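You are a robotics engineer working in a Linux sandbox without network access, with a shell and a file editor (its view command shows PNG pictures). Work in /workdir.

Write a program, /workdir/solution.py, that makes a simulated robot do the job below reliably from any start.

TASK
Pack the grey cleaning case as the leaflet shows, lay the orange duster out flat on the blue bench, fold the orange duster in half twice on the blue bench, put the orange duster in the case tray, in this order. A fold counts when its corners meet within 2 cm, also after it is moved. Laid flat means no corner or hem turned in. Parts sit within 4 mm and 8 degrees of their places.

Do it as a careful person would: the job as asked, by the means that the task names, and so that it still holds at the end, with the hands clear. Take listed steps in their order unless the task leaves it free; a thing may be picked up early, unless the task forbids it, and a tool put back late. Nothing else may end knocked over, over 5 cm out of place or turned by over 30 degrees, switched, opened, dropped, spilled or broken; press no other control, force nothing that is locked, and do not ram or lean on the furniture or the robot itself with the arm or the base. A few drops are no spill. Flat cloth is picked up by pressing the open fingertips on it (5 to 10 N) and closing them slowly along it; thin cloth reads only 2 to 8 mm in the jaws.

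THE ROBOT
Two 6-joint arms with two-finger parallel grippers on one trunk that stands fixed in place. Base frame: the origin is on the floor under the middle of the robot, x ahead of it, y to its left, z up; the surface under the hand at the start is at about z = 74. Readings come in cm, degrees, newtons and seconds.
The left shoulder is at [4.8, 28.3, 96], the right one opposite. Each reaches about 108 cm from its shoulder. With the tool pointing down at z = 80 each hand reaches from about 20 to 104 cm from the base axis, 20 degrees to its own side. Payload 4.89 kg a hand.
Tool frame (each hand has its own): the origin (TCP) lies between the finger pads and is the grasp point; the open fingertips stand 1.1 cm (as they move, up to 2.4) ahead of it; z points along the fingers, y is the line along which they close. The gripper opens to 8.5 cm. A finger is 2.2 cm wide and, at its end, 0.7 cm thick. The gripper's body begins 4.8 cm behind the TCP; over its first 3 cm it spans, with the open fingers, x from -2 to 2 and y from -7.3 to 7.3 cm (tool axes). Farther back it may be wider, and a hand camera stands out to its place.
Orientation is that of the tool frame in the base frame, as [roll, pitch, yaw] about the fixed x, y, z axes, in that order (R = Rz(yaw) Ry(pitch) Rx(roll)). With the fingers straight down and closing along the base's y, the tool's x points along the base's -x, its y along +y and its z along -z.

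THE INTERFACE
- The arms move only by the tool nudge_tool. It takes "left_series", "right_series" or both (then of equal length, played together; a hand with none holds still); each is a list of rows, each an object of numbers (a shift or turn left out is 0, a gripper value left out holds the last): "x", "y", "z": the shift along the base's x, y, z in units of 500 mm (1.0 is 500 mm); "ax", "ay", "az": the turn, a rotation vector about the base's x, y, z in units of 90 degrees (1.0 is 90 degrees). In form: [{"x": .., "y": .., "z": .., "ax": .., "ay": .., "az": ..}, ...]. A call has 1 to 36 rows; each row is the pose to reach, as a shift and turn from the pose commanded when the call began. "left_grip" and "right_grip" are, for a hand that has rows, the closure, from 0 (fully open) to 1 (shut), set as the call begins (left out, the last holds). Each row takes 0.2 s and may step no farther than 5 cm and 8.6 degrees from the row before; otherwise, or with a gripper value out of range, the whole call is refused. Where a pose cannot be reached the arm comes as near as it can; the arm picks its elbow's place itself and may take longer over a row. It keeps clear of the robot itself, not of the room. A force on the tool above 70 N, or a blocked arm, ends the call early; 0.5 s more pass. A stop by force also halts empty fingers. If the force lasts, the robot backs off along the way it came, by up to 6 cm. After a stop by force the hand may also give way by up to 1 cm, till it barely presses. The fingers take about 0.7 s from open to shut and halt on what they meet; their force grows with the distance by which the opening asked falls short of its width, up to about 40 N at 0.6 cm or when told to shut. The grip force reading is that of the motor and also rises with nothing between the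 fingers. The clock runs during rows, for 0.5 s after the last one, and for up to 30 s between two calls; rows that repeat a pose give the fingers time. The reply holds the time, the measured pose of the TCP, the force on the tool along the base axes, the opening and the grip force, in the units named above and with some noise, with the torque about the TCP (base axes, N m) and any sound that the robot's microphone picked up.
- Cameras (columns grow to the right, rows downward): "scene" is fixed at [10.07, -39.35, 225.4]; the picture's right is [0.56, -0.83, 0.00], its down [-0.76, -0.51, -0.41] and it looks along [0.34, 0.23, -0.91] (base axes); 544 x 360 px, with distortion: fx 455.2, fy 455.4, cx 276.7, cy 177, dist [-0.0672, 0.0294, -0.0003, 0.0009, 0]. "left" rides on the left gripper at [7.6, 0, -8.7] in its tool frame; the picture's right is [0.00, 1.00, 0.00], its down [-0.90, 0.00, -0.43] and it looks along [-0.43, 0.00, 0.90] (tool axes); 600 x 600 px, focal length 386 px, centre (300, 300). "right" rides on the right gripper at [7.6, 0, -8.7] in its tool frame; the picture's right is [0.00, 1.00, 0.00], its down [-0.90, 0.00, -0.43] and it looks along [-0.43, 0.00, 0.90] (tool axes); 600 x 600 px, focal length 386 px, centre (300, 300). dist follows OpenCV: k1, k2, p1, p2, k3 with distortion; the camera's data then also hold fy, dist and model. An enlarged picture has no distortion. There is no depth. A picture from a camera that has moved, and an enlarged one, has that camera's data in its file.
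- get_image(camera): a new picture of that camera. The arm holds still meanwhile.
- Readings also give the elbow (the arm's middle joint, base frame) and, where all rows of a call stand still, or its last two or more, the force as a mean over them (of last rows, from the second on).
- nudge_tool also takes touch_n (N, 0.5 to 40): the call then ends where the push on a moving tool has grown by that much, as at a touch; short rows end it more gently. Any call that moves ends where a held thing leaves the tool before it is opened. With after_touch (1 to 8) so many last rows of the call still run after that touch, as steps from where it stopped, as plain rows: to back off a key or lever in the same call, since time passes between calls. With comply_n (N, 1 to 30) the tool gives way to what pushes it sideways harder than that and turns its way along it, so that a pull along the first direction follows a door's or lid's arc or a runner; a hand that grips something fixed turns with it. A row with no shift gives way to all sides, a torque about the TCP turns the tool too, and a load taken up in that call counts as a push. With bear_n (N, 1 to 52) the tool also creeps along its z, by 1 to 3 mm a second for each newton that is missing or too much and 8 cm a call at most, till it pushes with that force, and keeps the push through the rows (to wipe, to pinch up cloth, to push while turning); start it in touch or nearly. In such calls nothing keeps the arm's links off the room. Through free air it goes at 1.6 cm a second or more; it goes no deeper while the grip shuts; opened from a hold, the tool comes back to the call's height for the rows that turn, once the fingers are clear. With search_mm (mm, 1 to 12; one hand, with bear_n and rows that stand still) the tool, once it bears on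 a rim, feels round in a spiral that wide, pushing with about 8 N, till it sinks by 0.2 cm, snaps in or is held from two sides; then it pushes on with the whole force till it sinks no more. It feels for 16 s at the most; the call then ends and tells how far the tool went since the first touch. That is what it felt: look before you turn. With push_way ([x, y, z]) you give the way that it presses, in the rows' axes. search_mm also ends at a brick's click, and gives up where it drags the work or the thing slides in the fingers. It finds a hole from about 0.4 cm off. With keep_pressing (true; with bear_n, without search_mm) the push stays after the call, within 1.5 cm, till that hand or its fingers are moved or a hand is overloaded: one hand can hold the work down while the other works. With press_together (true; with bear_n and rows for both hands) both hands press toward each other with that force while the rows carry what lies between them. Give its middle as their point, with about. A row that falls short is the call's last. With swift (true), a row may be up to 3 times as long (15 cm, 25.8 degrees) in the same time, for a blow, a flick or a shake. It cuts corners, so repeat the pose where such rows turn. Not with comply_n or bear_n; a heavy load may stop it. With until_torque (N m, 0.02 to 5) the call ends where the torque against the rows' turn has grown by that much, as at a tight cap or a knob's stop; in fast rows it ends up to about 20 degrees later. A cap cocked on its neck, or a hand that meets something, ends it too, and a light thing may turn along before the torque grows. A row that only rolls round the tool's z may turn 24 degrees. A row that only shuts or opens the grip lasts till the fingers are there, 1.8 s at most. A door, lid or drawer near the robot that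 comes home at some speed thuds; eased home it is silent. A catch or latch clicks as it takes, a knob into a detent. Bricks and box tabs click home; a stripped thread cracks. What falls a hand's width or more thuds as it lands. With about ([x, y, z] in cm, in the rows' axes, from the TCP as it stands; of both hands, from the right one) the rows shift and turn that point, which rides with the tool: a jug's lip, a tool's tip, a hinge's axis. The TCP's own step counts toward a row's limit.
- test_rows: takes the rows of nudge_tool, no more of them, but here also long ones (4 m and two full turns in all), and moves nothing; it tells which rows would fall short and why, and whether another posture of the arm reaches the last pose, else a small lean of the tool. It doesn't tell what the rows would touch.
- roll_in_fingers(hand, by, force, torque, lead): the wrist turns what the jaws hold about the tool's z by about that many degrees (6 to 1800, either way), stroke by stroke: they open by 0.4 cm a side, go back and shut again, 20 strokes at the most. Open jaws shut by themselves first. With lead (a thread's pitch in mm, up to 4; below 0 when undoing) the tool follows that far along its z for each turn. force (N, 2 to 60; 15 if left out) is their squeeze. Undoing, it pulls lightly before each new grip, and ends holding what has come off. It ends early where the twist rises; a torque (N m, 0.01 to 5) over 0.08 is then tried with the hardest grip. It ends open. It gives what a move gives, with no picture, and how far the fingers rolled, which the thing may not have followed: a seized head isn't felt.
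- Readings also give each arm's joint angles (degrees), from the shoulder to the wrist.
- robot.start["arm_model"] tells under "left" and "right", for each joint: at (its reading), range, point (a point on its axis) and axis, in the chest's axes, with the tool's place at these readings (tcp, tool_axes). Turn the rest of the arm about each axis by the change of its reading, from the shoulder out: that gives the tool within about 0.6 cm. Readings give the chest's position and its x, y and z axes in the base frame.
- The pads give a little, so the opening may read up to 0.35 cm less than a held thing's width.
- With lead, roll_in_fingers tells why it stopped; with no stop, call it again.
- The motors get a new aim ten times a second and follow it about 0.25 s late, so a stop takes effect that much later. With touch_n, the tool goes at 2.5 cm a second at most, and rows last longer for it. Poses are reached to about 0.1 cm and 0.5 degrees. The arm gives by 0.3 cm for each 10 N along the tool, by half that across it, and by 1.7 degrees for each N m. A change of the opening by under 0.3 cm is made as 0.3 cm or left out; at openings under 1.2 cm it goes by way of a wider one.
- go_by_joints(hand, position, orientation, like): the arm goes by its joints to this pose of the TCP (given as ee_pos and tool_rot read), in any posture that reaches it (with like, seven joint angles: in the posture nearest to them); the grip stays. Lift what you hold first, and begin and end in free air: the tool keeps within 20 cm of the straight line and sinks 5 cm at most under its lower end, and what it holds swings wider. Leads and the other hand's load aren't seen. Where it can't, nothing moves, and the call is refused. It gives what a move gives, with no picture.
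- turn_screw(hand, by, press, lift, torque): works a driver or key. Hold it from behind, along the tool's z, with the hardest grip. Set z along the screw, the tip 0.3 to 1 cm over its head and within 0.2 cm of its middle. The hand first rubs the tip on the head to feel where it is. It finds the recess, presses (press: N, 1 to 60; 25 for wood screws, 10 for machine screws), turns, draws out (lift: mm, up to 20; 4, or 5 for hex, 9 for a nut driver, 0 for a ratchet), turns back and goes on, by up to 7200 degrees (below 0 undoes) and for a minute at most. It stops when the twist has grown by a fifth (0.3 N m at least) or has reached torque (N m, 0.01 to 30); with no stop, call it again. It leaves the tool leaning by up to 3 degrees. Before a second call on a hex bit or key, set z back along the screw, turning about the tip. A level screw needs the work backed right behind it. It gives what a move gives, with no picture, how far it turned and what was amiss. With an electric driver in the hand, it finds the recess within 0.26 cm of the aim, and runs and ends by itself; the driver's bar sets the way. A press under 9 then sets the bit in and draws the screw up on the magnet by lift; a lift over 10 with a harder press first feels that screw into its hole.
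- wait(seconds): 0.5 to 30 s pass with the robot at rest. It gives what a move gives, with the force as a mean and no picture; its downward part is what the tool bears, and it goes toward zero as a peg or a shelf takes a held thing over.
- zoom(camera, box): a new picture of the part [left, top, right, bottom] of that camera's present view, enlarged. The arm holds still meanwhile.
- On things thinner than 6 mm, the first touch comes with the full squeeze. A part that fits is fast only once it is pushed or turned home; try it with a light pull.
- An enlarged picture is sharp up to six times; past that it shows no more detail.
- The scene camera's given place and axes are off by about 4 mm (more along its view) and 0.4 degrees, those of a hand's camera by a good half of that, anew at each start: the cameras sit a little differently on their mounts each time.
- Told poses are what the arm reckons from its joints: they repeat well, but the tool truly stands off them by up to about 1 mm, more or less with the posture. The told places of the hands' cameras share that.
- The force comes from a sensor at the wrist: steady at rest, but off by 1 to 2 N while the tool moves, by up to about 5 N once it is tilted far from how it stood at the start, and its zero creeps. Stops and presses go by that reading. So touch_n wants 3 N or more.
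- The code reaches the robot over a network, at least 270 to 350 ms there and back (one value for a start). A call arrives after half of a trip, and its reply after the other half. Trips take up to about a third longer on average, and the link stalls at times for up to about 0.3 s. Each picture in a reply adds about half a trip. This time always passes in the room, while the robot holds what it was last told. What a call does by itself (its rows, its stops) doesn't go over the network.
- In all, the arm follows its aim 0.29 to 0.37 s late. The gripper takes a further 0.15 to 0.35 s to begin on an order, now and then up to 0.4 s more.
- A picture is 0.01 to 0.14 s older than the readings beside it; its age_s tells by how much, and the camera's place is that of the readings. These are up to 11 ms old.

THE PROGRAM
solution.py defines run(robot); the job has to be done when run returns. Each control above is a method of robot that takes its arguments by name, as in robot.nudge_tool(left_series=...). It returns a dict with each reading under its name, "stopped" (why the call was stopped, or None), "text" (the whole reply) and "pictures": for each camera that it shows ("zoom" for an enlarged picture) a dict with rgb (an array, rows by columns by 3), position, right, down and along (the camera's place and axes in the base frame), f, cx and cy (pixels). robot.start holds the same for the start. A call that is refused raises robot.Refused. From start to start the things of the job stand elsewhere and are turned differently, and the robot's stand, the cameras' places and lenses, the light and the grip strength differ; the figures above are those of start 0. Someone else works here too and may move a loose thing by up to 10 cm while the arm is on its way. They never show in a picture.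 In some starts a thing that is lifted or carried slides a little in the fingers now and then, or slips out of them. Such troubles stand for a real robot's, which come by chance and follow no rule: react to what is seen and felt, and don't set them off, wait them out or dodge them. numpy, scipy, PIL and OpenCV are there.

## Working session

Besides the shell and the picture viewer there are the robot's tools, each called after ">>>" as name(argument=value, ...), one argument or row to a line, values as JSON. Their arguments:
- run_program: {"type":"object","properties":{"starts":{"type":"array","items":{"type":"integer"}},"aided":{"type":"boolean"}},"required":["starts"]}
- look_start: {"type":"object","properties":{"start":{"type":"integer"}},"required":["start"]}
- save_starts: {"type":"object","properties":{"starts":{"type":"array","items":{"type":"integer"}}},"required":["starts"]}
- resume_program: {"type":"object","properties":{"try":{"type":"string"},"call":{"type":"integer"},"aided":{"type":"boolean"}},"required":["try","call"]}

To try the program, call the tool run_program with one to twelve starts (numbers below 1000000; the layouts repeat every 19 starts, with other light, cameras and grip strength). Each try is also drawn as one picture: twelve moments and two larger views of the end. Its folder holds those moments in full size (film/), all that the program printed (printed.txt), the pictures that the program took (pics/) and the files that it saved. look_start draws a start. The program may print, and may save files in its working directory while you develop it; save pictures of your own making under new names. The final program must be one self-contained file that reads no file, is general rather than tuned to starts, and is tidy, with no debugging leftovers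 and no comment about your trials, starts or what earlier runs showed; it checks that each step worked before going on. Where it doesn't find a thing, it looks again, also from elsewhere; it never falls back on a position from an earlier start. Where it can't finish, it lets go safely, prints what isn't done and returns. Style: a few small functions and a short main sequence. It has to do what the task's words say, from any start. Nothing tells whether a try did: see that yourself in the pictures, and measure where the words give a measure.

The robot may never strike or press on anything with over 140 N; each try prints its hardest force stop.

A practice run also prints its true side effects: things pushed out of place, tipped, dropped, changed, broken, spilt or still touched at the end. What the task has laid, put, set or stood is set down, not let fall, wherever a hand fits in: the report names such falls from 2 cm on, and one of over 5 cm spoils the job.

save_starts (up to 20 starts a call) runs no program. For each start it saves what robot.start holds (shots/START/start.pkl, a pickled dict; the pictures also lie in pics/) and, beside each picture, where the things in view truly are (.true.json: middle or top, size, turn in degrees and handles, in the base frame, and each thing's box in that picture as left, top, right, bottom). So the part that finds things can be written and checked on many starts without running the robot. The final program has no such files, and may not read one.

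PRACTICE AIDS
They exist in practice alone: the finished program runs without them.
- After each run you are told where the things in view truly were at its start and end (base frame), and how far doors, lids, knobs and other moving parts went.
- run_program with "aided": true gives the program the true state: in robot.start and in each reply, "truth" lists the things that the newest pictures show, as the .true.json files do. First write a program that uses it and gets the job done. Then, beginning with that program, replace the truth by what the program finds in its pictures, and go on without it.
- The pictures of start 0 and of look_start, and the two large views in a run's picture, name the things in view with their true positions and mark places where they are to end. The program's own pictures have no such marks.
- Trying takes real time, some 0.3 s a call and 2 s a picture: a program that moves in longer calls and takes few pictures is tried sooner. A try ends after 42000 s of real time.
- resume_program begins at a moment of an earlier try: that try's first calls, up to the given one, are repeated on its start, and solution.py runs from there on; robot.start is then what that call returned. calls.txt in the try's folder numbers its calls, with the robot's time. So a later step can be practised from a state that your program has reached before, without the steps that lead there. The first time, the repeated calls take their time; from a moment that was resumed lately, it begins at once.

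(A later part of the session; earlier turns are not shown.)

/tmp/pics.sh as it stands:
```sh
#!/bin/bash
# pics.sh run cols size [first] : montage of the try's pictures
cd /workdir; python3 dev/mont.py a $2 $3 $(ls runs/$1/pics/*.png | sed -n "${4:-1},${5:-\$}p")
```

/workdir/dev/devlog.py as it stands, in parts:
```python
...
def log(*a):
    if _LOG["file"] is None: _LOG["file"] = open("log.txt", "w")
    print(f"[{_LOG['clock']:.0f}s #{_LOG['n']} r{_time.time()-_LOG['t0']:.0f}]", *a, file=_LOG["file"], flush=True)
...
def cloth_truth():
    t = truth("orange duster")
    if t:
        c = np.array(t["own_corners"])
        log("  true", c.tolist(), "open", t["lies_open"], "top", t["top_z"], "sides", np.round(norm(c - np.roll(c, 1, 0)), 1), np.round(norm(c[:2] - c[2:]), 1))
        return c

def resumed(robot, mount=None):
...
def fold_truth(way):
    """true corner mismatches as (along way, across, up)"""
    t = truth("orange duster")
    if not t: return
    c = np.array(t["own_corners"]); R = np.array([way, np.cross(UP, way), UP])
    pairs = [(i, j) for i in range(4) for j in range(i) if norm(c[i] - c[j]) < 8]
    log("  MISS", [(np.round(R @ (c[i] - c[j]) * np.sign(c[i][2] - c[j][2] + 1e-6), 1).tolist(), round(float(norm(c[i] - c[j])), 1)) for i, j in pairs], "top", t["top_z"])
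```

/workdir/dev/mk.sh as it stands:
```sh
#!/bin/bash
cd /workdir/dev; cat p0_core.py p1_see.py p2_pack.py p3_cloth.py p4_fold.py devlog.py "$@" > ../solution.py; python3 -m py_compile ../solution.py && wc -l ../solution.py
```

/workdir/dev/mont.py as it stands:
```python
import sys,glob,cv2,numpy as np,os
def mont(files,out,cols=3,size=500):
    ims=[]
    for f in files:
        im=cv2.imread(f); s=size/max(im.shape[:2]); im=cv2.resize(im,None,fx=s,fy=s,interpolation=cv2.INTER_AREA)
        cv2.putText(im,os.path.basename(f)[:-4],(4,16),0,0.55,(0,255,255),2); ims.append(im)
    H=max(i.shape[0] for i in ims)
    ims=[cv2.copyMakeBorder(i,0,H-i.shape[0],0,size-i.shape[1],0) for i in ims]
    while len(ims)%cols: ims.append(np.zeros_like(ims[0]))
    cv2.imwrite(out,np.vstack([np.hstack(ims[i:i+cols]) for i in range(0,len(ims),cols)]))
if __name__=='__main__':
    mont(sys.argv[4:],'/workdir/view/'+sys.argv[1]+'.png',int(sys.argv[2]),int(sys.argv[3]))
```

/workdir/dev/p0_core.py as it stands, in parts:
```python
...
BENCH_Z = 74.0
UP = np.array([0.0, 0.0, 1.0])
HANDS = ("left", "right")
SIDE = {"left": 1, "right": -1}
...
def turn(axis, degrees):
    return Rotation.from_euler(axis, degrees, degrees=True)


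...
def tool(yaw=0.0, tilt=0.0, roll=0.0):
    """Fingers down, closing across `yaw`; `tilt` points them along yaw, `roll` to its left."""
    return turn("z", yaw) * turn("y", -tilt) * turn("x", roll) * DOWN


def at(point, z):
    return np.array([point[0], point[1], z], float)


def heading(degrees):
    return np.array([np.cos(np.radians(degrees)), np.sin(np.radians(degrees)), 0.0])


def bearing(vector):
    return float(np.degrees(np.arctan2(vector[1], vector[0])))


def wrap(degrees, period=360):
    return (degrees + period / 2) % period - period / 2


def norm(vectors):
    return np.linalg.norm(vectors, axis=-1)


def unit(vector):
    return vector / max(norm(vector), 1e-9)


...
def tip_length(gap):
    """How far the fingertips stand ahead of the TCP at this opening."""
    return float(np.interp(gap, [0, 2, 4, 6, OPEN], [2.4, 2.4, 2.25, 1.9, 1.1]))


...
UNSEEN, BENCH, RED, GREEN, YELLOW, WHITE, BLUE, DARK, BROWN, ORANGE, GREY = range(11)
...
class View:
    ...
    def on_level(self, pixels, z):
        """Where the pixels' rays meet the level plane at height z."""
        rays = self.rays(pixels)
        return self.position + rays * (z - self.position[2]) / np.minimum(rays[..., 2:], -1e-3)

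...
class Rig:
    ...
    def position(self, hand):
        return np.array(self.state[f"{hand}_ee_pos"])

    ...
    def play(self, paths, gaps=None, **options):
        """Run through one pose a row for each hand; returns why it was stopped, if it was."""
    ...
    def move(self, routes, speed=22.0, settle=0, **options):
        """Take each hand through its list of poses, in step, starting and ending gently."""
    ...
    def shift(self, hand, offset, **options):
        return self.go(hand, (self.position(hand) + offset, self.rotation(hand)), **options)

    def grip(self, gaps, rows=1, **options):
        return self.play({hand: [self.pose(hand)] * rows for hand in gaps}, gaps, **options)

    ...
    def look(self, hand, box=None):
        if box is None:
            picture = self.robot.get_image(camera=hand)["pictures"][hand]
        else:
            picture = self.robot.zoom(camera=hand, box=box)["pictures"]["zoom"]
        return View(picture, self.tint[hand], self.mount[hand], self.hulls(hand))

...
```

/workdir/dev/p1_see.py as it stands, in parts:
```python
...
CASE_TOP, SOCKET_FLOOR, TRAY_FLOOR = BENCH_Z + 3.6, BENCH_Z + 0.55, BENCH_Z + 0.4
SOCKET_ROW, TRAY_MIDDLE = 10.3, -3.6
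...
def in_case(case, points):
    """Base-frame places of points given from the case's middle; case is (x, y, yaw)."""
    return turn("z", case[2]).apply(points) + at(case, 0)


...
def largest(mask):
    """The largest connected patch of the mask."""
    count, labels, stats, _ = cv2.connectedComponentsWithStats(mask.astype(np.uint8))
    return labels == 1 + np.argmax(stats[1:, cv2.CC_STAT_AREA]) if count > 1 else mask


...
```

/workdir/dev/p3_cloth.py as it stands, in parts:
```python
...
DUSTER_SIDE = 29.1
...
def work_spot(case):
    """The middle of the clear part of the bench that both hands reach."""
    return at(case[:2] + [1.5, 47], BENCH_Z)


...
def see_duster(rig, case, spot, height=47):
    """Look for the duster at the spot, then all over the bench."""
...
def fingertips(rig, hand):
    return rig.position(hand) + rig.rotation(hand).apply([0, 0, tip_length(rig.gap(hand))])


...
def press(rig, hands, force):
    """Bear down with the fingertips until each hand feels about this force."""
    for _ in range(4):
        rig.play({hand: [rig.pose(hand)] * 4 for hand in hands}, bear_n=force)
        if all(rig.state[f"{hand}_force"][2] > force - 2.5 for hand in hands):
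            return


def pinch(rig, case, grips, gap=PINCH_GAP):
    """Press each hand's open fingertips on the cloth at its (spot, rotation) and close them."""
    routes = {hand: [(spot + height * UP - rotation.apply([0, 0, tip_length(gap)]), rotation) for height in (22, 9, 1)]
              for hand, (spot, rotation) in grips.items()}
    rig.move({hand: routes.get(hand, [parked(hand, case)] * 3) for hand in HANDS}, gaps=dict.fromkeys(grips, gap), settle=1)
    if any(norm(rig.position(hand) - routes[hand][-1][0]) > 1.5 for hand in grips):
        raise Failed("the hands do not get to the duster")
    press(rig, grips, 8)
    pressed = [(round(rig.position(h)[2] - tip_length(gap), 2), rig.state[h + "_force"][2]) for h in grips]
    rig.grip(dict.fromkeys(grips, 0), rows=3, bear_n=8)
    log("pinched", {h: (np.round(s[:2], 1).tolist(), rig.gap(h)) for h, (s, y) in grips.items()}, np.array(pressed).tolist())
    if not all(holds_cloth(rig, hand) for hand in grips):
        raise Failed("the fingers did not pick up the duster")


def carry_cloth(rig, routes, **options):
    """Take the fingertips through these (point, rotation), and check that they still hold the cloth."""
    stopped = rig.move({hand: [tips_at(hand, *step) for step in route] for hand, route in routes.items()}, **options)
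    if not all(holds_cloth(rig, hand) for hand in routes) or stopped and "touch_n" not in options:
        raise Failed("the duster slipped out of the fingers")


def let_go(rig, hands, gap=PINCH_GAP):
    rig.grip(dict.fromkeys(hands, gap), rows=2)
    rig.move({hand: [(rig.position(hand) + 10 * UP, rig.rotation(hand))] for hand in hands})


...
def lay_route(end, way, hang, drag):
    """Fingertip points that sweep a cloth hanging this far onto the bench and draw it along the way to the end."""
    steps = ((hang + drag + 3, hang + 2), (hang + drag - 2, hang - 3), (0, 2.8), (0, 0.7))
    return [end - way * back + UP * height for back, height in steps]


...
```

View /workdir/view/a.png

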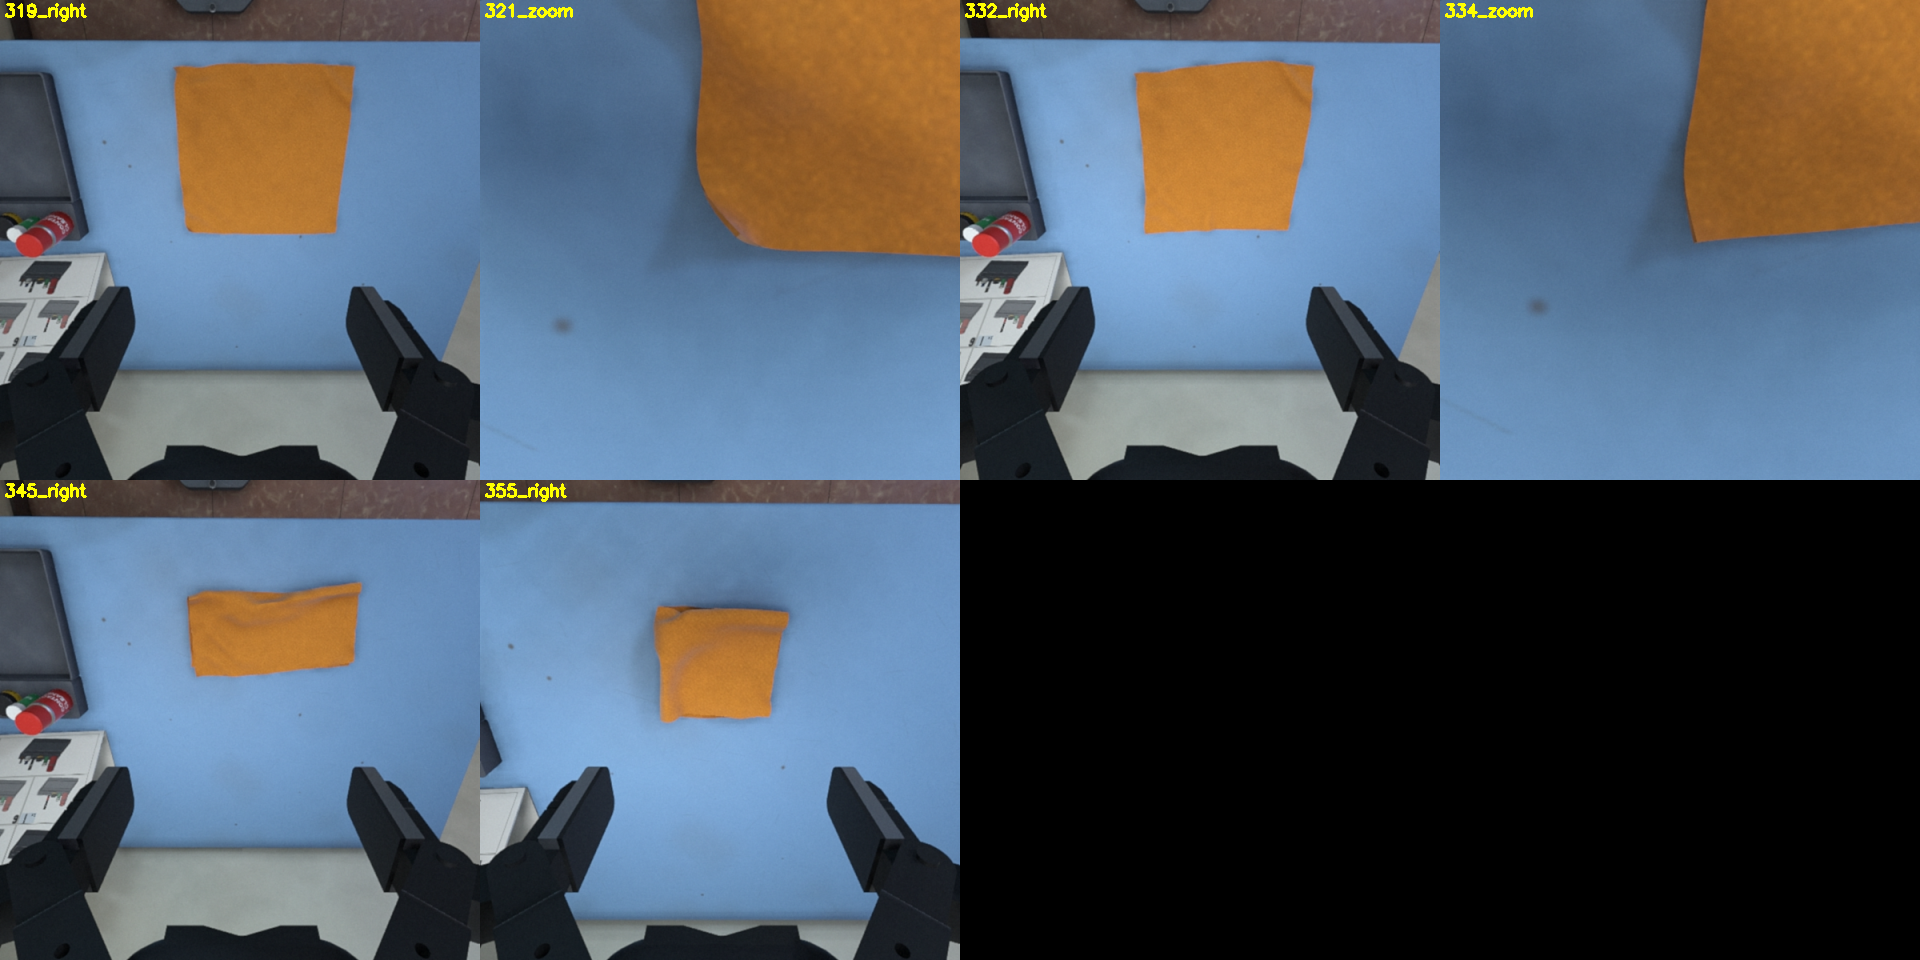

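```bash
cd /workdir; cp dev/p4_fold.py dev/old_laying.txt; cat > dev/p4_fold.py <<'E'


# ---------------------------------------------------------------- folding

OPT = dict(side=2.0, lean=10, gap=4.0, open=2.5, drag=8, speed=14, stow_inset=2.8, stow_gap=4.0)


def side_middles(duster):
    return (duster.corners + np.roll(duster.corners, -1, axis=0)) / 2


def fold(rig, case, duster, crease, way):
    """Pinch the duster up along its middle line nearest the `crease` direction, and lay it down along the way."""
    middles = side_middles(duster)
    ends = middles[np.argmax(middles @ crease)], middles[np.argmin(middles @ crease)]
    across = unit(ends[0] - ends[1])
    grips = {hand: (end - OPT["side"] * SIDE[hand] * across, tool(bearing(-SIDE[hand] * across), OPT["lean"]))
             for hand, end in zip(HANDS, ends)}
    change = turn("z", wrap(bearing(way) + 90 - bearing(across), 180))
    pinch(rig, case, grips, OPT["gap"])
    centre = np.mean(ends, axis=0)
    route = lay_route(work_spot(case) + 6 * way, way, 12.8, OPT["drag"])
    carry_cloth(rig, {hand: [(spot + 14.5 * UP, rotation)] + [(point + change.apply(spot - centre), change * rotation) for point in route]
                      for hand, (spot, rotation) in grips.items()}, speed=OPT["speed"])
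    let_go(rig, HANDS, OPT["open"])


def stow(rig, case, duster, crease_side):
    """Take the folded duster by its last crease and lay it in the tray."""
    middles = side_middles(duster)
    edge = middles[np.argmax(middles @ crease_side)]
    outward, way = unit(edge - middles[np.argmin(middles @ crease_side)]), heading(case[2] - 90)
    yaw = case[2] + wrap(bearing(outward) - bearing(way))
    spot = edge - OPT["stow_inset"] * outward
    pinch(rig, case, {"right": (spot, tool(yaw))}, OPT["stow_gap"])
    route = lay_route(in_case(case, [TRAY_MIDDLE, -5.5, TRAY_FLOOR + 0.3]), way, 11, 6)
    carry_cloth(rig, {"right": [(spot - 3 * outward + 14 * UP, tool(yaw))] + [(point, tool(case[2])) for point in route]}, speed=OPT["speed"])
    let_go(rig, ["right"], OPT["stow_gap"])
E
cat > dev/x3.py <<'E'


def run(robot):
    rig = resumed(robot, [0.08, -0.011, -0.168, 0.229, 0.14, 0.066]); case = np.array([58.33, -33.54, 0])
    duster = see_duster(rig, case, work_spot(case))
    fold(rig, case, duster, heading(90), heading(25))
    duster = see_duster(rig, case, work_spot(case), 32); fold_truth(heading(25))
    fold(rig, case, duster, heading(25), heading(-20))
    duster = see_duster(rig, case, work_spot(case), 25); fold_truth(heading(-20))
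    stow(rig, case, duster, heading(-20))
    duster = see_duster(rig, case, in_case(case, [TRAY_MIDDLE, 0, TRAY_FLOOR]), 25); fold_truth(heading(-90))
E
dev/mk.sh x3.py
cat > /tmp/fl.sh <<'E'
#!/bin/bash
sed -n '/\] duster /,$p' /workdir/runs/$1/log.txt | sed -E 's/ r[0-9]+\]/]/; s/ corners \[\[.*//; s/^\[[0-9]+s (#[0-9]+)\]/\1/; s/ sides \[[^]]*\] \[[^]]*\]$//' | tr -d "'," | cut -c1-${2:-230}
E
chmod +x /tmp/fl.sh
```

```text
1352 ../solution.py
```

>>> resume_program(
  try="008_start3",
  call=267,
  aided=true,
)

```text
start 3: the program ran to its end; ended at 788 s after 35 calls; force stops 0; side effects: none; picture: runs/014_start3/film.png
truly, at the start (base frame, cm): contact cleaner can middle [49.1, 33.6, 80.2], turned -89.0 degrees; swab tube middle [44.9, 0.9, 78.4], turned 133.0 degrees; polish jar middle [57.0, 7.4, 76.7], turned 74.0 degrees; dusting brush middle [56.8, 24.8, 74.8], turned -117.0 degrees; spirit bottle middle [50.3, 40.6, 78.1], turned 8.0 degrees; dial oil vial middle [51.6, 16.1, 77.9], turned -91.0 degrees; orange duster middle [69.6, 23.5, 76.1], its own corners [[65.3, 21.3, 74.1], [71.4, 15.5, 74.1], [63.8, 23.5, 74.7], [72.0, 34.8, 74.1]], 23% lying open; blue bench top [74.8, -3.5, 74.0], turned -90.0 degrees; case tray top [54.7, -34.0, 74.4], turned -90.0 degrees; grey cleaning case middle [58.3, -34.0, 75.8], turned -90.0 degrees; leaflet middle [87.1, -39.0, 87.3], turned -87.0 degrees
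truly, at the end (base frame, cm): contact cleaner can middle [68.6, -24.0, 80.8], turned 57.0 degrees; swab tube middle [68.5, -28.4, 79.0], turned 123.0 degrees; polish jar middle [68.6, -32.8, 77.4], turned 76.0 degrees; dusting brush middle [68.6, -36.9, 80.7], turned -90.0 degrees; spirit bottle middle [68.6, -40.4, 78.7], turned 8.0 degrees; dial oil vial middle [68.6, -44.1, 78.5], turned 79.0 degrees; orange duster middle [56.3, -31.7, 75.1], its own corners [[47.0, -27.2, 75.1], [60.3, -22.4, 76.4], [59.3, -20.7, 77.9], [51.4, -26.6, 75.4]], 31% lying open; blue bench top [74.8, -3.5, 74.0], turned -90.0 degrees; case tray top [54.7, -33.6, 74.4], turned -90.0 degrees; grey cleaning case middle [58.3, -33.6, 75.8], turned -90.0 degrees; leaflet middle [87.1, -39.0, 87.3], turned -87.0 degrees
```

```bash
cd /workdir; /tmp/fl.sh 014_start3; /tmp/pics.sh 014_start3 3 600 5
```

```text
#4 duster 836 sides [28.4 27.9 27.8 28.5]
#4   true [[43.5 -1.9 74.1] [71.1 -1.1 75.4] [71.8 27.4 74.5] [43.2 26.7 74.3]] open 0.98 top 75.4
#8 pinched {left: ([57.7 24.6] 0.21) right: ([57.6 0.4] 0.51)} [[74.27 8.4] [74.11 6.5]]
#15 duster 441 sides [14.  28.4 14.6 29.9]
#15   true [[58.6 -2.9 74.1] [60.2 0.1 74.1] [48.4 25.3 74.1] [47.5 23.8 74.4]] open 0.5 top 75.8
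#15   MISS [([2.7 2.0 0.0] 3.4) ([-1.4 -1.0 0.3] 1.8)] top 75.8
#19 pinched {left: ([64.5 15.2] 0.39) right: ([55.0 11.1] 0.24)} [[74.3 7.2] [74.27 7.4]]
#26 duster 258 sides [16.1 15.6 15.1 13.7]
#26   true [[53.8 7.9 74.7] [57.5 17.7 74.1] [50.4 18.7 74.1] [50.9 11.4 74.2]] open 0.3 top 77.8
#26   MISS [([-7.0 -1.5 0.0] 7.2) ([3.9 -2.3 0.5] 4.6) ([3.0 -6.7 0.1] 7.3)] top 77.8
#29 pinched {right: ([65.2 12.1] 1.05)} [[74.25 6.2]]
#35 duster 298 sides [16.2 13.6 23.9  9.1]
#35   true [[47.0 -27.2 75.1] [60.3 -22.4 76.4] [59.3 -20.7 77.9] [51.4 -26.6 75.4]] open 0.31 top 77.9
#35   MISS [([-1.7 -1.0 1.5] 2.5) ([-0.6 4.4 0.3] 4.5)] top 77.9
```

View /workdir/view/a.png

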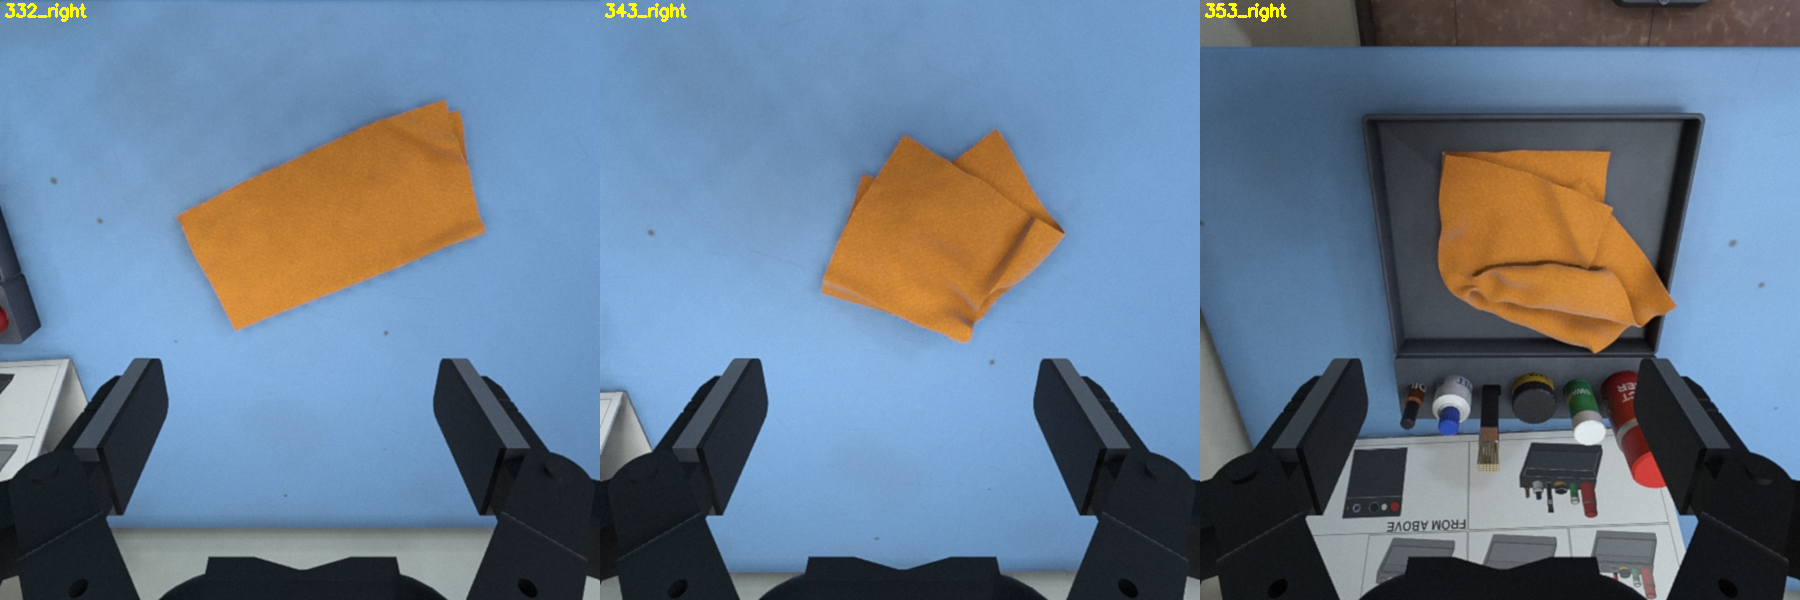

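```bash
cd /workdir; cp dev/p4_fold.py dev/old_crease.txt; cat > dev/p4_fold.py <<'E'


# ---------------------------------------------------------------- folding

OPT = dict(grip="bisector", inset=4.0, side=1.8, land=3.2, lean=10, low=0.8, gap=4.0, open=4.0, slack=0.5, drag=7, taut=True,
           release="plain", force=4, over=0.0)


def corner_grip(corner, outward, sideways):
    if OPT["grip"] == "bisector":
        inward = -unit(outward + sideways)
        return corner + OPT["inset"] * inward, tool(bearing(outward - sideways))
    return corner - OPT["inset"] * outward - OPT["side"] * sideways, tool(bearing(-sideways), OPT["lean"])


def lower_corner(rig, hand, direction):
    """The duster's farthest point on the bench in this direction, as the hand's camera shows it."""
    view = rig.look(hand)
    rows, columns = np.nonzero(largest(cv2.morphologyEx((view.colours == ORANGE).astype(np.uint8), cv2.MORPH_OPEN, np.ones((3, 3)))))
    points = view.on_level(np.stack([columns, rows], axis=1), BENCH_Z + 0.2)
    return points[np.argmax(points @ direction)]


def drop_flaps(rig, ways):
    if OPT["release"] == "iron":
        press(rig, ways, OPT["force"])
        log("pressed", [(np.round(fingertips(rig, h), 1).tolist(), rig.state[h + "_force"][2]) for h in ways])
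        gap = OPT["open"]
        rig.play({hand: [(rig.position(hand) + share * gap / 2 * way, rig.rotation(hand)) for share in (0.4, 0.8, 1, 1)] for hand, way in ways.items()},
                 dict.fromkeys(ways, gap), bear_n=OPT["force"])
        rig.move({hand: [(rig.position(hand) + 10 * UP, rig.rotation(hand))] for hand in ways})
    else:
        let_go(rig, list(ways), OPT["open"])


def fold(rig, case, duster, toward, way):
    """Hang the duster from its end that faces `toward`, lay its lower half down and the held half over it."""
    ends = sorted(duster.corners[np.argsort(-duster.corners @ toward)[:2]], key=lambda corner: -corner[1])
    across = unit(ends[0] - ends[1])
    outward = np.cross(across, UP) * np.sign(np.cross(across, UP) @ toward)
    grips = {hand: corner_grip(end, outward, SIDE[hand] * across) for hand, end in zip(HANDS, ends)}
    change = turn("z", wrap(bearing(way) - bearing(outward)))
    width = norm(grips["left"][0] - grips["right"][0])
    across = change.apply(across)

    def held_at(points, width):
        return {hand: [(point + SIDE[hand] * width / 2 * across, change * rotation) for point in points]
                for hand, (_, rotation) in grips.items()}

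    pinch(rig, case, grips, OPT["gap"])
    end, hang = work_spot(case) + 1 * way, DUSTER_SIDE - 4.5
    turning = end - 12.5 * way + 9.5 * UP
    route = [turning + (hang - 9.5 + OPT["drag"] + 3) * way + (hang - 7) * UP, turning + (hang - 9.5 + OPT["drag"] - 2) * way + (hang - 12) * UP, turning, turning, end - 6.5 * way + 6.5 * UP]
    carry_cloth(rig, {hand: [(spot - outward * 6 + 12 * UP, rotation)] + held_at(route[:1], width - 1)[hand] for hand, (spot, rotation) in grips.items()})
    if OPT["taut"]:
        carry_cloth(rig, held_at(route[:1], width + 3), touch_n=3)
        log("taut", round(width, 1), round(norm(fingertips(rig, "left") - fingertips(rig, "right")), 1))
        width = norm(fingertips(rig, "left") - fingertips(rig, "right"))
    width -= OPT["slack"]
    carry_cloth(rig, held_at(route[1:], width), speed=18, settle=2)
    corners = [lower_corner(rig, hand, way + SIDE[hand] * across) for hand in HANDS]
    log("lower corners", np.round(corners, 1)[:, :2].tolist(), "ahead of plan", np.round((np.mean(corners, axis=0) - end) @ way - OPT["land"], 1), "width", round(width, 1), round(norm(corners[0] - corners[1]), 1)); cloth_truth()
    across = unit(corners[0] - corners[1])
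    end = at(np.mean(corners, axis=0), BENCH_Z) - OPT["land"] * unit(way - (way @ across) * across)
    carry_cloth(rig, held_at([end + OPT["over"] * way + 3.6 * UP, end + OPT["low"] * UP], width), speed=10, settle=1)
    rig.look("left"); rig.look("right"); cloth_truth()
    log("tips", [np.round(fingertips(rig, h), 1).tolist() for h in HANDS])
    drop_flaps(rig, {hand: unit(way + SIDE[hand] * across) if OPT["grip"] == "bisector" else way for hand in HANDS})
    rig.look("left"); rig.look("right")
E
cat > dev/x3.py <<'E'


def run(robot):
    rig = resumed(robot, [0.08, -0.011, -0.168, 0.229, 0.14, 0.066]); case = np.array([58.33, -33.54, 0])
    duster = see_duster(rig, case, work_spot(case))
    fold(rig, case, duster, heading(180), heading(200))
    duster = see_duster(rig, case, work_spot(case), 32); fold_truth(heading(200))
E
dev/mk.sh x3.py
```

```text
1379 ../solution.py
```

>>> resume_program(
  try="008_start3",
  call=267,
  aided=true,
)

```text
start 3: the program crashed; ended at 716 s after 10 calls; force stops 0; side effects: ck cloth is still touched; picture: runs/015_start3/film.png
truly, at the start (base frame, cm): contact cleaner can middle [49.1, 33.6, 80.2], turned -89.0 degrees; swab tube middle [44.9, 0.9, 78.4], turned 133.0 degrees; polish jar middle [57.0, 7.4, 76.7], turned 74.0 degrees; dusting brush middle [56.8, 24.8, 74.8], turned -117.0 degrees; spirit bottle middle [50.3, 40.6, 78.1], turned 8.0 degrees; dial oil vial middle [51.6, 16.1, 77.9], turned -91.0 degrees; orange duster middle [69.6, 23.5, 76.1], its own corners [[65.3, 21.3, 74.1], [71.4, 15.5, 74.1], [63.8, 23.5, 74.7], [72.0, 34.8, 74.1]], 23% lying open; blue bench top [74.8, -3.5, 74.0], turned -90.0 degrees; case tray top [54.7, -34.0, 74.4], turned -90.0 degrees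; grey cleaning case middle [58.3, -34.0, 75.8], turned -90.0 degrees; leaflet middle [87.1, -39.0, 87.3], turned -87.0 degrees
truly, at the end (base frame, cm): contact cleaner can middle [68.6, -24.0, 80.8], turned 57.0 degrees; swab tube middle [68.5, -28.4, 79.0], turned 123.0 degrees; polish jar middle [68.6, -32.8, 77.4], turned 76.0 degrees; dusting brush middle [68.6, -36.9, 80.7], turned -90.0 degrees; spirit bottle middle [68.6, -40.4, 78.7], turned 8.0 degrees; dial oil vial middle [68.6, -44.1, 78.5], turned 79.0 degrees; orange duster middle [41.0, 22.0, 84.8], its own corners [[36.2, 21.7, 78.5], [42.7, 21.3, 75.4], [43.6, 26.6, 77.9], [41.1, 21.5, 98.9]], 18% lying open; case tray top [54.7, -33.6, 74.4], turned -90.0 degrees; grey cleaning case middle [58.3, -33.6, 75.8], turned -90.0 degrees
Traceback (most recent call last):
  File "solution.py", line 1378, in run
    fold(rig, case, duster, heading(180), heading(200))
    ~~~~^^^^^^^^^^^^^^^^^^^^^^^^^^^^^^^^^^^^^^^^^^^^^^^
  File "solution.py", line 1308, in fold
    carry_cloth(rig, held_at(route[:1], width + 3), touch_n=3)
    ~~~~~~~~~~~^^^^^^^^^^^^^^^^^^^^^^^^^^^^^^^^^^^^^^^^^^^^^^^
  File "solution.py", line 1145, in carry_cloth
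    raise Failed("the duster slipped out of the fingers")
<run_path>.Failed: the duster slipped out of the fingers
```

```bash
cd /workdir; /tmp/fl.sh 015_start3; /tmp/pics.sh 015_start3 4 450 5; tail -14 runs/015_start3/calls.txt | tr '\n' ';'
```

```text
#4 duster 836 sides [28.4 27.9 27.8 28.5]
#4   true [[43.5 -1.9 74.1] [71.1 -1.1 75.4] [71.8 27.4 74.5] [43.2 26.7 74.3]] open 0.98 top 75.4
#8 pinched {left: ([46.4 23.4] 0.21) right: ([46.5 1.2] 0.24)} [[74.12 10.4] [74.08 9.7]]
#10 STOP stopped in row 1 (right hand): the held thing left the tool
264 685.9 s nudge_tool;265 687.7 s nudge_tool;266 690.8 s nudge_tool;267 691.1 s get_image;268 691.7 s get_image;269 692.3 s get_image;270 694.0 s nudge_tool;271 694.3 s get_image;272 700.5 s nudge_tool;273 702.3 s nudge_tool;274 704.1 s nudge_tool;275 710.6 s nudge_tool;276 713.7 s nudge_tool;277 715.5 s nudge_tool;Traceback (most recent call last):
  File "/workdir/dev/mont.py", line 12, in <module>
    mont(sys.argv[4:],'/workdir/view/'+sys.argv[1]+'.png',int(sys.argv[2]),int(sys.argv[3]))
    ~~~~^^^^^^^^^^^^^^^^^^^^^^^^^^^^^^^^^^^^^^^^^^^^^^^^^^^^^^^^^^^^^^^^^^^^^^^^^^^^^^^^^^^^
  File "/workdir/dev/mont.py", line 7, in mont
    H=max(i.shape[0] for i in ims)
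ValueError: max() iterable argument is empty
```

View /workdir/view/a.png

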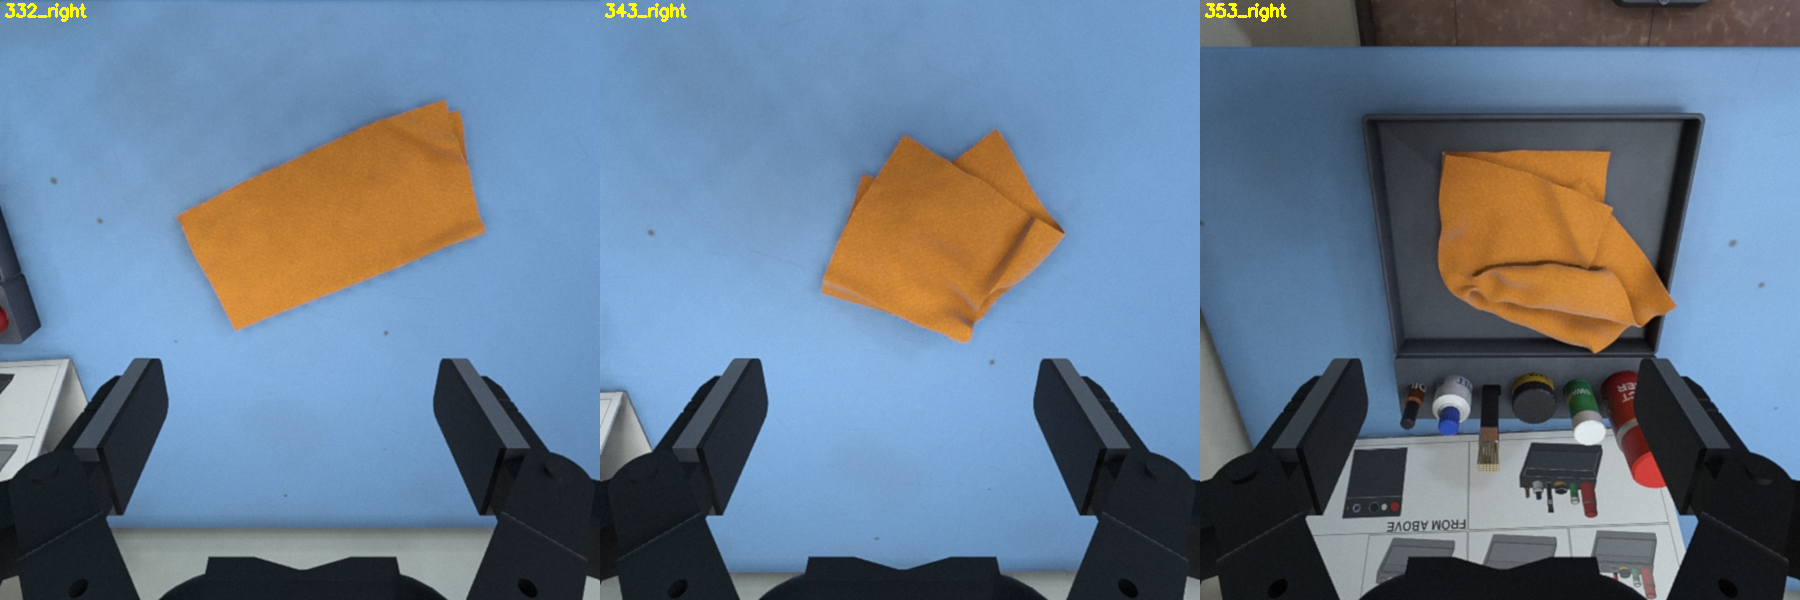

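```bash
cd /workdir; awk '/^#(9|10) /{p=1} p' runs/015_start3/texts.txt | grep -E "^#|ee_pos|_force|gap|tool_rot" | tr '\n' ' ' | cut -c1-1200; echo; grep -h "taut" runs/007*/log.txt runs/008*/log.txt | sed -E 's/.*taut//' | tr -d '(),' | tr '\n' ';' | cut -c1-1500; grep -h "left the tool" runs/007*/log.txt | wc -l
```

```text
#9 clock: 713.7 left_ee_pos: [43.44, 18.77, 103.33] left_tool_rot: [179.7, -0.1, 64.7] left_force: [0.2, 0.9, 0.4] left_finger_gap: 0.21 left_gripper_force: 30.8 right_ee_pos: [50.67, -1.15, 103.19] right_tool_rot: [179.8, 0.2, -25.1] right_force: [-0.2, 0.7, -0.7] right_finger_gap: 0.21 right_gripper_force: 3.7 #10 clock: 715.5 left_ee_pos: [42.76, 20.64, 103.48] left_tool_rot: [-179.8, -0.2, 65.1] left_force: [-0.4, 0.7, -0.1] left_finger_gap: 0.21 left_gripper_force: 31.3 right_ee_pos: [51.29, -3.02, 103.47] right_tool_rot: [-179.6, 0.1, -25.1] right_force: [0.0, 1.2, -0.9] right_finger_gap: 0.03 right_gripper_force: 0.1 

 23.4 26.2 [0.29 -3.0 0.31 1.9]; 20.6 26.4 [0.31 -1.9 0.24 1.7]; 18.0 21.8 [0.41 -2.0 0.41 1.5]; 19.1 21.0 [0.24 -2.5 0.31 2.8]; 23.0 26.5 [0.39 -2.4 0.25 1.9]; 20.0 23.8 [0.31 -2.0 0.25 1.9]; 21.2 22.8 [0.25 0.0 0.28 -0.7]; 20.1 22.0 [0.28 -0.9 0.36 1.5]; 22.6 25.9 [0.32 -1.8 0.2 1.7]; 22.6 24.9 [0.12 -1.5 0.29 1.4]; 21.8 23.9 [0.29 -0.4 0.24 0.7]; 18.8 20.6 [0.2 -2.1 0.29 2.0]; 20.9 22.7 [0.24 -2.1 0.24 1.9]; 20.6 22.3 [0.24 -2.1 0.24 1.0]; 23.5 26.5 [0.39 -0.8 0.28 1.2]; 20.9 23.1 [0.37 -1.8 0.32 1.7]; 22.6 26.1 [0.87 -1.5 0.27 2.1]; 19.2 21.7 [0.27 -0.7 0.21 2.1]; 22.4 24.5 [0.24 -0.2 0.24 1.5]; 21.5 23.7 [0.24 -0.9 0.24 2.7]; 23.2 26.6 [0.21 -1.0 0.37 1.8]; 21.0 25.7 [0.23 -3.1 0.23 2.9]; 20.1 22.2 [0.23 -2.1 0.21 2.9]; 22.3 26.5 [0.24 -0.3 0.41 -0.5]; 23.5 26.5 [0.24 -0.9 0.31 -0.2]; 22.8 25.7 [0.27 -2.4 0.37 3.0]; 20.9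 21.3 [0.38 -2.5 0.24 2.9]; 18.4 19.4 [0.28 -2.1 0.17 1.1]; 17.5 23.1 [0.25 -1.2 0.28 0.7]; 18.7 21.5 [0.28 -2.2 0.31 1.7]; 19.7 24.0 [0.12 -1.6 0.24 3.1]; 19.7 23.7 [0.21 -2.0 0.12 3.3]; 19.7 23.8 [0.15 -1.3 0.21 2.8]; 20.1 23.4 [0.21 -2.0 0.21 3.1]; 20.0 23.1 [0.15 1.6 0.33 1.1];
18
```

```bash
cd /workdir; cat > /tmp/gf.py <<'E'
import re,sys
for run in sys.argv[1:]:
    T={}
    for b in re.split(r'(?m)^#',open(run+'/texts.txt').read())[1:]:
        n=int(b.split()[0]); T[n]={k:float(v) for k,v in re.findall(r'(\w+_(?:finger_gap|gripper_force)): ([\d.]+)',b)}
    o=[]
    for l in open(run+'/log.txt'):
        m=re.match(r'\[\d+s #(\d+) r\d+\] pinched',l)
        if m:
            n=int(m[1])
            for h in ('left','right'):
                if h in l and T[n][h+'_finger_gap']>0.04:
                    o.append('>'.join(f"{T[k][h+'_finger_gap']:.2f}/{T[k][h+'_gripper_force']:.0f}" for k in (n,n+1) if T.get(k)))
    print(run[5:],' '.join(o))
E
python3 /tmp/gf.py runs/007_start{0,1,3,4} runs/008_start3 runs/01[345]_start3
```

```text
007_start0 0.24/40>0.24/40 0.31/12>0.29/11 0.36/9>0.29/7 0.19/40>4.01/0 0.31/5>0.31/5 0.17/4>0.05/0 0.31/40>0.31/40 0.24/7>0.24/7 0.41/14>0.41/12 0.67/14>0.41/40 0.24/6>0.24/6 0.65/19>0.31/40 0.24/18>0.24/18
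007_start1 0.28/6>0.28/6 0.11/1>0.08/0 0.36/7>0.31/6 0.36/38>0.36/38 0.45/12>0.39/12 0.25/14>0.25/15 0.31/38>0.31/37 0.28/7>0.25/6 0.28/7>0.25/6 0.31/10>0.28/9 0.59/24>0.28/37 0.36/6>0.36/5 0.28/4>0.20/37
007_start3 0.36/9>0.36/9 0.33/11>0.27/10 0.93/31>0.87/31 0.33/31>0.27/30 0.27/4>3.99/0 0.09/1>4.05/0 0.27/6>0.27/6 0.33/5>0.21/31 0.36/8>0.24/4 0.36/5>0.24/31 0.24/8>0.24/8 0.24/8>0.24/8
007_start4 0.28/28>0.28/28 0.21/28>0.21/27 0.64/10>0.37/28 0.28/4>0.28/5 0.23/5>0.05/0 0.64/12>0.37/5 0.28/8>0.28/8 0.32/8>0.32/8 0.28/10>0.23/8 0.44/7>0.23/28 0.48/5>0.23/28 0.32/4>0.21/27
008_start3 0.21/31>0.12/30 0.24/12>0.24/11 0.21/30>0.21/31 0.15/31>0.12/31 0.15/31>0.15/31 0.21/31>0.21/31 0.21/31>0.21/31 0.36/3>0.21/31 0.21/30>0.21/31 0.45/6>0.33/3 0.27/6>0.27/6 0.12/31>0.09/31
013_start3 0.24/31>0.24/30 0.27/8>0.27/8 0.36/31>0.36/31 0.27/30>0.27/31
014_start3 0.21/31>0.24/31 0.51/6>0.21/30 0.39/31>0.33/31 0.24/30>0.24/31 1.05/29>0.24/5
015_start3 0.21/31>0.21/31 0.24/6>0.21/4
```

```bash
cd /workdir; cat > dev/x4.py <<'E'

def run(robot):
    rig = resumed(robot)
    def show(t): log(t, [(rig.gap(h), rig.state[h + "_gripper_force"], rig.state[h + "_force"][2], rig.position(h)[2]) for h in HANDS])
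    show("start")
    rig.grip({"right": 0}, rows=1); show("again")
    rig.shift("right", 0.6 * UP); show("lifted")
    rig.grip({"right": 0}, rows=1); show("again")
    rig.grip({"right": 0.05}, rows=1); show("0.05")
    rig.grip({"right": 0}, rows=1); show("again")
    rig.grip({"right": 0.5}, rows=1); show("0.5")
    rig.grip({"right": 0}, rows=1); show("again")
    rig.shift("right", 5 * UP); show("lifted")
    rig.look("right")
E
dev/mk.sh x4.py
```

```text
1386 ../solution.py
```

>>> resume_program(
  try="015_start3",
  call=275,
  aided=false,
)

```text
start 3: the program ran to its end; ended at 733 s after 11 calls; force stops 0; side effects: ck cloth is still touched; picture: runs/016_start3/film.png
truly, at the start (base frame, cm): contact cleaner can middle [49.1, 33.6, 80.2], turned -89.0 degrees; swab tube middle [44.9, 0.9, 78.4], turned 133.0 degrees; polish jar middle [57.0, 7.4, 76.7], turned 74.0 degrees; dusting brush middle [56.8, 24.8, 74.8], turned -117.0 degrees; spirit bottle middle [50.3, 40.6, 78.1], turned 8.0 degrees; dial oil vial middle [51.6, 16.1, 77.9], turned -91.0 degrees; orange duster middle [69.6, 23.5, 76.1], its own corners [[65.3, 21.3, 74.1], [71.4, 15.5, 74.1], [63.8, 23.5, 74.7], [72.0, 34.8, 74.1]], 23% lying open; blue bench top [74.8, -3.5, 74.0], turned -90.0 degrees; case tray top [54.7, -34.0, 74.4], turned -90.0 degrees; grey cleaning case middle [58.3, -34.0, 75.8], turned -90.0 degrees; leaflet middle [87.1, -39.0, 87.3], turned -87.0 degrees
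truly, at the end (base frame, cm): dusting brush middle [68.6, -36.9, 80.7], turned -90.0 degrees; spirit bottle middle [68.6, -40.4, 78.7], turned 8.0 degrees; dial oil vial middle [68.6, -44.1, 78.5], turned 79.0 degrees; orange duster middle [56.8, 12.2, 74.8], its own corners [[45.9, -1.7, 77.7], [69.8, -1.6, 75.4], [71.0, 26.8, 74.5], [44.6, 25.2, 74.7]], 90% lying open; case tray top [54.7, -33.6, 74.4], turned -90.0 degrees; grey cleaning case middle [58.3, -33.6, 75.8], turned -90.0 degrees
```

```bash
cd /workdir; cut -c1-200 runs/016_start3/log.txt
```

```text
[711s #2 r37] start [(0.21, 30.6, 2.2, np.float64(76.54)), (0.24, 5.8, 6.8, np.float64(76.52))]
[713s #3 r42] again [(0.21, 31.2, 3.6, np.float64(76.54)), (0.24, 6.0, 6.3, np.float64(76.52))]
[714s #4 r45] lifted [(0.21, 30.7, 8.8, np.float64(76.53)), (0.24, 5.4, -0.6, np.float64(76.75))]
[715s #5 r48] again [(0.21, 31.2, 20.3, np.float64(76.52)), (0.24, 5.1, -0.7, np.float64(76.79))]
[721s #6 r63] 0.05 [(0.21, 30.9, 3.6, np.float64(76.54)), (0.24, 5.4, -0.5, np.float64(76.79))]
[727s #7 r76] again [(0.21, 30.9, 6.6, np.float64(76.53)), (0.24, 5.3, -0.8, np.float64(76.79))]
[729s #8 r82] 0.5 [(0.21, 30.7, 2.6, np.float64(76.55)), (0.48, 0.2, -0.5, np.float64(76.79))]
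[731s #9 r86] again [(0.21, 30.6, 31.7, np.float64(76.51)), (0.21, 31.2, -0.6, np.float64(76.82))]
[733s #10 r92] lifted [(0.21, 30.8, 30.0, np.float64(76.51)), (0.21, 30.3, -0.8, np.float64(81.8))]
```

```bash
cd /workdir; python3 - <<'E'
p='/workdir/dev/p3_cloth.py'; s=open(p).read()
s=s.replace('''    rig.grip(dict.fromkeys(grips, 0), rows=3, bear_n=8)
''','''    rig.grip(dict.fromkeys(grips, 0), rows=3, bear_n=8)
    weak = [hand for hand in grips if rig.state[f"{hand}_gripper_force"] < 20]
    if weak:
        rig.grip({hand: rig.gap(hand) + 0.35 for hand in weak})
        rig.grip(dict.fromkeys(weak, 0))
''').replace('''(np.round(s[:2], 1).tolist(), rig.gap(h))''','''(np.round(s[:2], 1).tolist(), rig.gap(h), rig.state[h + "_gripper_force"], h in weak)''').replace(", np.array(pressed).tolist())",")").replace('''    pressed = [(round(rig.position(h)[2] - tip_length(gap), 2), rig.state[h + "_force"][2]) for h in grips]
''','')
open(p,'w').write(s)
E
dev/mk.sh x3.py; grep -h "gripped" runs/007*/log.txt | awk '{print $NF}' | sort -n | head -12 | tr '\n' ' '
```

```text
1382 ../solution.py
19.3 19.5 19.6 19.7 19.7 19.8 19.9 19.9 19.9 20.0 20.2 20.2 
```

>>> resume_program(
  try="008_start3",
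  call=267,
  aided=true,
)

```text
start 3: the program ran to its end; ended at 744 s after 26 calls; force stops 0; side effects: none; picture: runs/017_start3/film.png
truly, at the start (base frame, cm): contact cleaner can middle [49.1, 33.6, 80.2], turned -89.0 degrees; swab tube middle [44.9, 0.9, 78.4], turned 133.0 degrees; polish jar middle [57.0, 7.4, 76.7], turned 74.0 degrees; dusting brush middle [56.8, 24.8, 74.8], turned -117.0 degrees; spirit bottle middle [50.3, 40.6, 78.1], turned 8.0 degrees; dial oil vial middle [51.6, 16.1, 77.9], turned -91.0 degrees; orange duster middle [69.6, 23.5, 76.1], its own corners [[65.3, 21.3, 74.1], [71.4, 15.5, 74.1], [63.8, 23.5, 74.7], [72.0, 34.8, 74.1]], 23% lying open; blue bench top [74.8, -3.5, 74.0], turned -90.0 degrees; case tray top [54.7, -34.0, 74.4], turned -90.0 degrees; grey cleaning case middle [58.3, -34.0, 75.8], turned -90.0 degrees; leaflet middle [87.1, -39.0, 87.3], turned -87.0 degrees
truly, at the end (base frame, cm): contact cleaner can middle [68.6, -24.0, 80.8], turned 57.0 degrees; swab tube middle [68.5, -28.4, 79.0], turned 123.0 degrees; polish jar middle [68.6, -32.8, 77.4], turned 76.0 degrees; dusting brush middle [68.6, -36.9, 80.7], turned -90.0 degrees; spirit bottle middle [68.6, -40.4, 78.7], turned 8.0 degrees; dial oil vial middle [68.6, -44.1, 78.5], turned 79.0 degrees; orange duster middle [61.2, 12.8, 74.3], its own corners [[61.8, -2.4, 75.0], [60.2, -1.3, 74.1], [49.9, 24.5, 74.3], [51.8, 23.9, 74.5]], 50% lying open; blue bench top [74.8, -3.5, 74.0], turned -90.0 degrees; case tray top [54.7, -33.6, 74.4], turned -90.0 degrees
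```

```bash
cd /workdir; /tmp/fl.sh 017_start3; /tmp/pics.sh 017_start3 4 450 5; tail -16 runs/017_start3/calls.txt | tr '\n' ';'
```

```text
#4 duster 836 sides [28.4 27.9 27.8 28.5]
#4   true [[43.5 -1.9 74.1] [71.1 -1.1 75.4] [71.8 27.4 74.5] [43.2 26.7 74.3]] open 0.98 top 75.4
#10 pinched {left: ([46.4 23.4] 0.21 30.4 False) right: ([46.5 1.2] 0.21 26.1 True)}
#12 taut 22.2 22.6
#15 lower
#15   true [[68.9 2.5 78.0] [60.7 -0.8 74.1] [49.8 24.4 74.1] [59.5 26.7 78.3]] open 0.56 top 81.5
#18   true [[63.5 -0.8 74.3] [60.3 -1.2 74.1] [49.9 24.5 74.3] [51.8 23.7 74.3]] open 0.48 top 76.1
#18 tips [[54.3 22.4 74.8] [62.9 2.0 74.8]]
#26 duster 430 sides [13.8 29.2 12.8 30.1]
#26   true [[61.8 -2.4 75.0] [60.2 -1.3 74.1] [49.9 24.5 74.3] [51.8 23.9 74.5]] open 0.5 top 75.7
#26   MISS [([-1.1 1.6 0.9] 2.1) ([-1.6 1.2 0.2] 2.0)] top 75.7
278 717.5 s nudge_tool;279 719.1 s nudge_tool;280 723.5 s nudge_tool;281 723.9 s get_image;282 724.5 s get_image;283 727.5 s nudge_tool;284 727.8 s get_image;285 728.4 s get_image;286 730.6 s nudge_tool;287 732.6 s nudge_tool;288 732.9 s get_image;289 733.5 s get_image;290 735.5 s nudge_tool;291 737.3 s nudge_tool;292 742.9 s nudge_tool;293 743.2 s get_image;
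```

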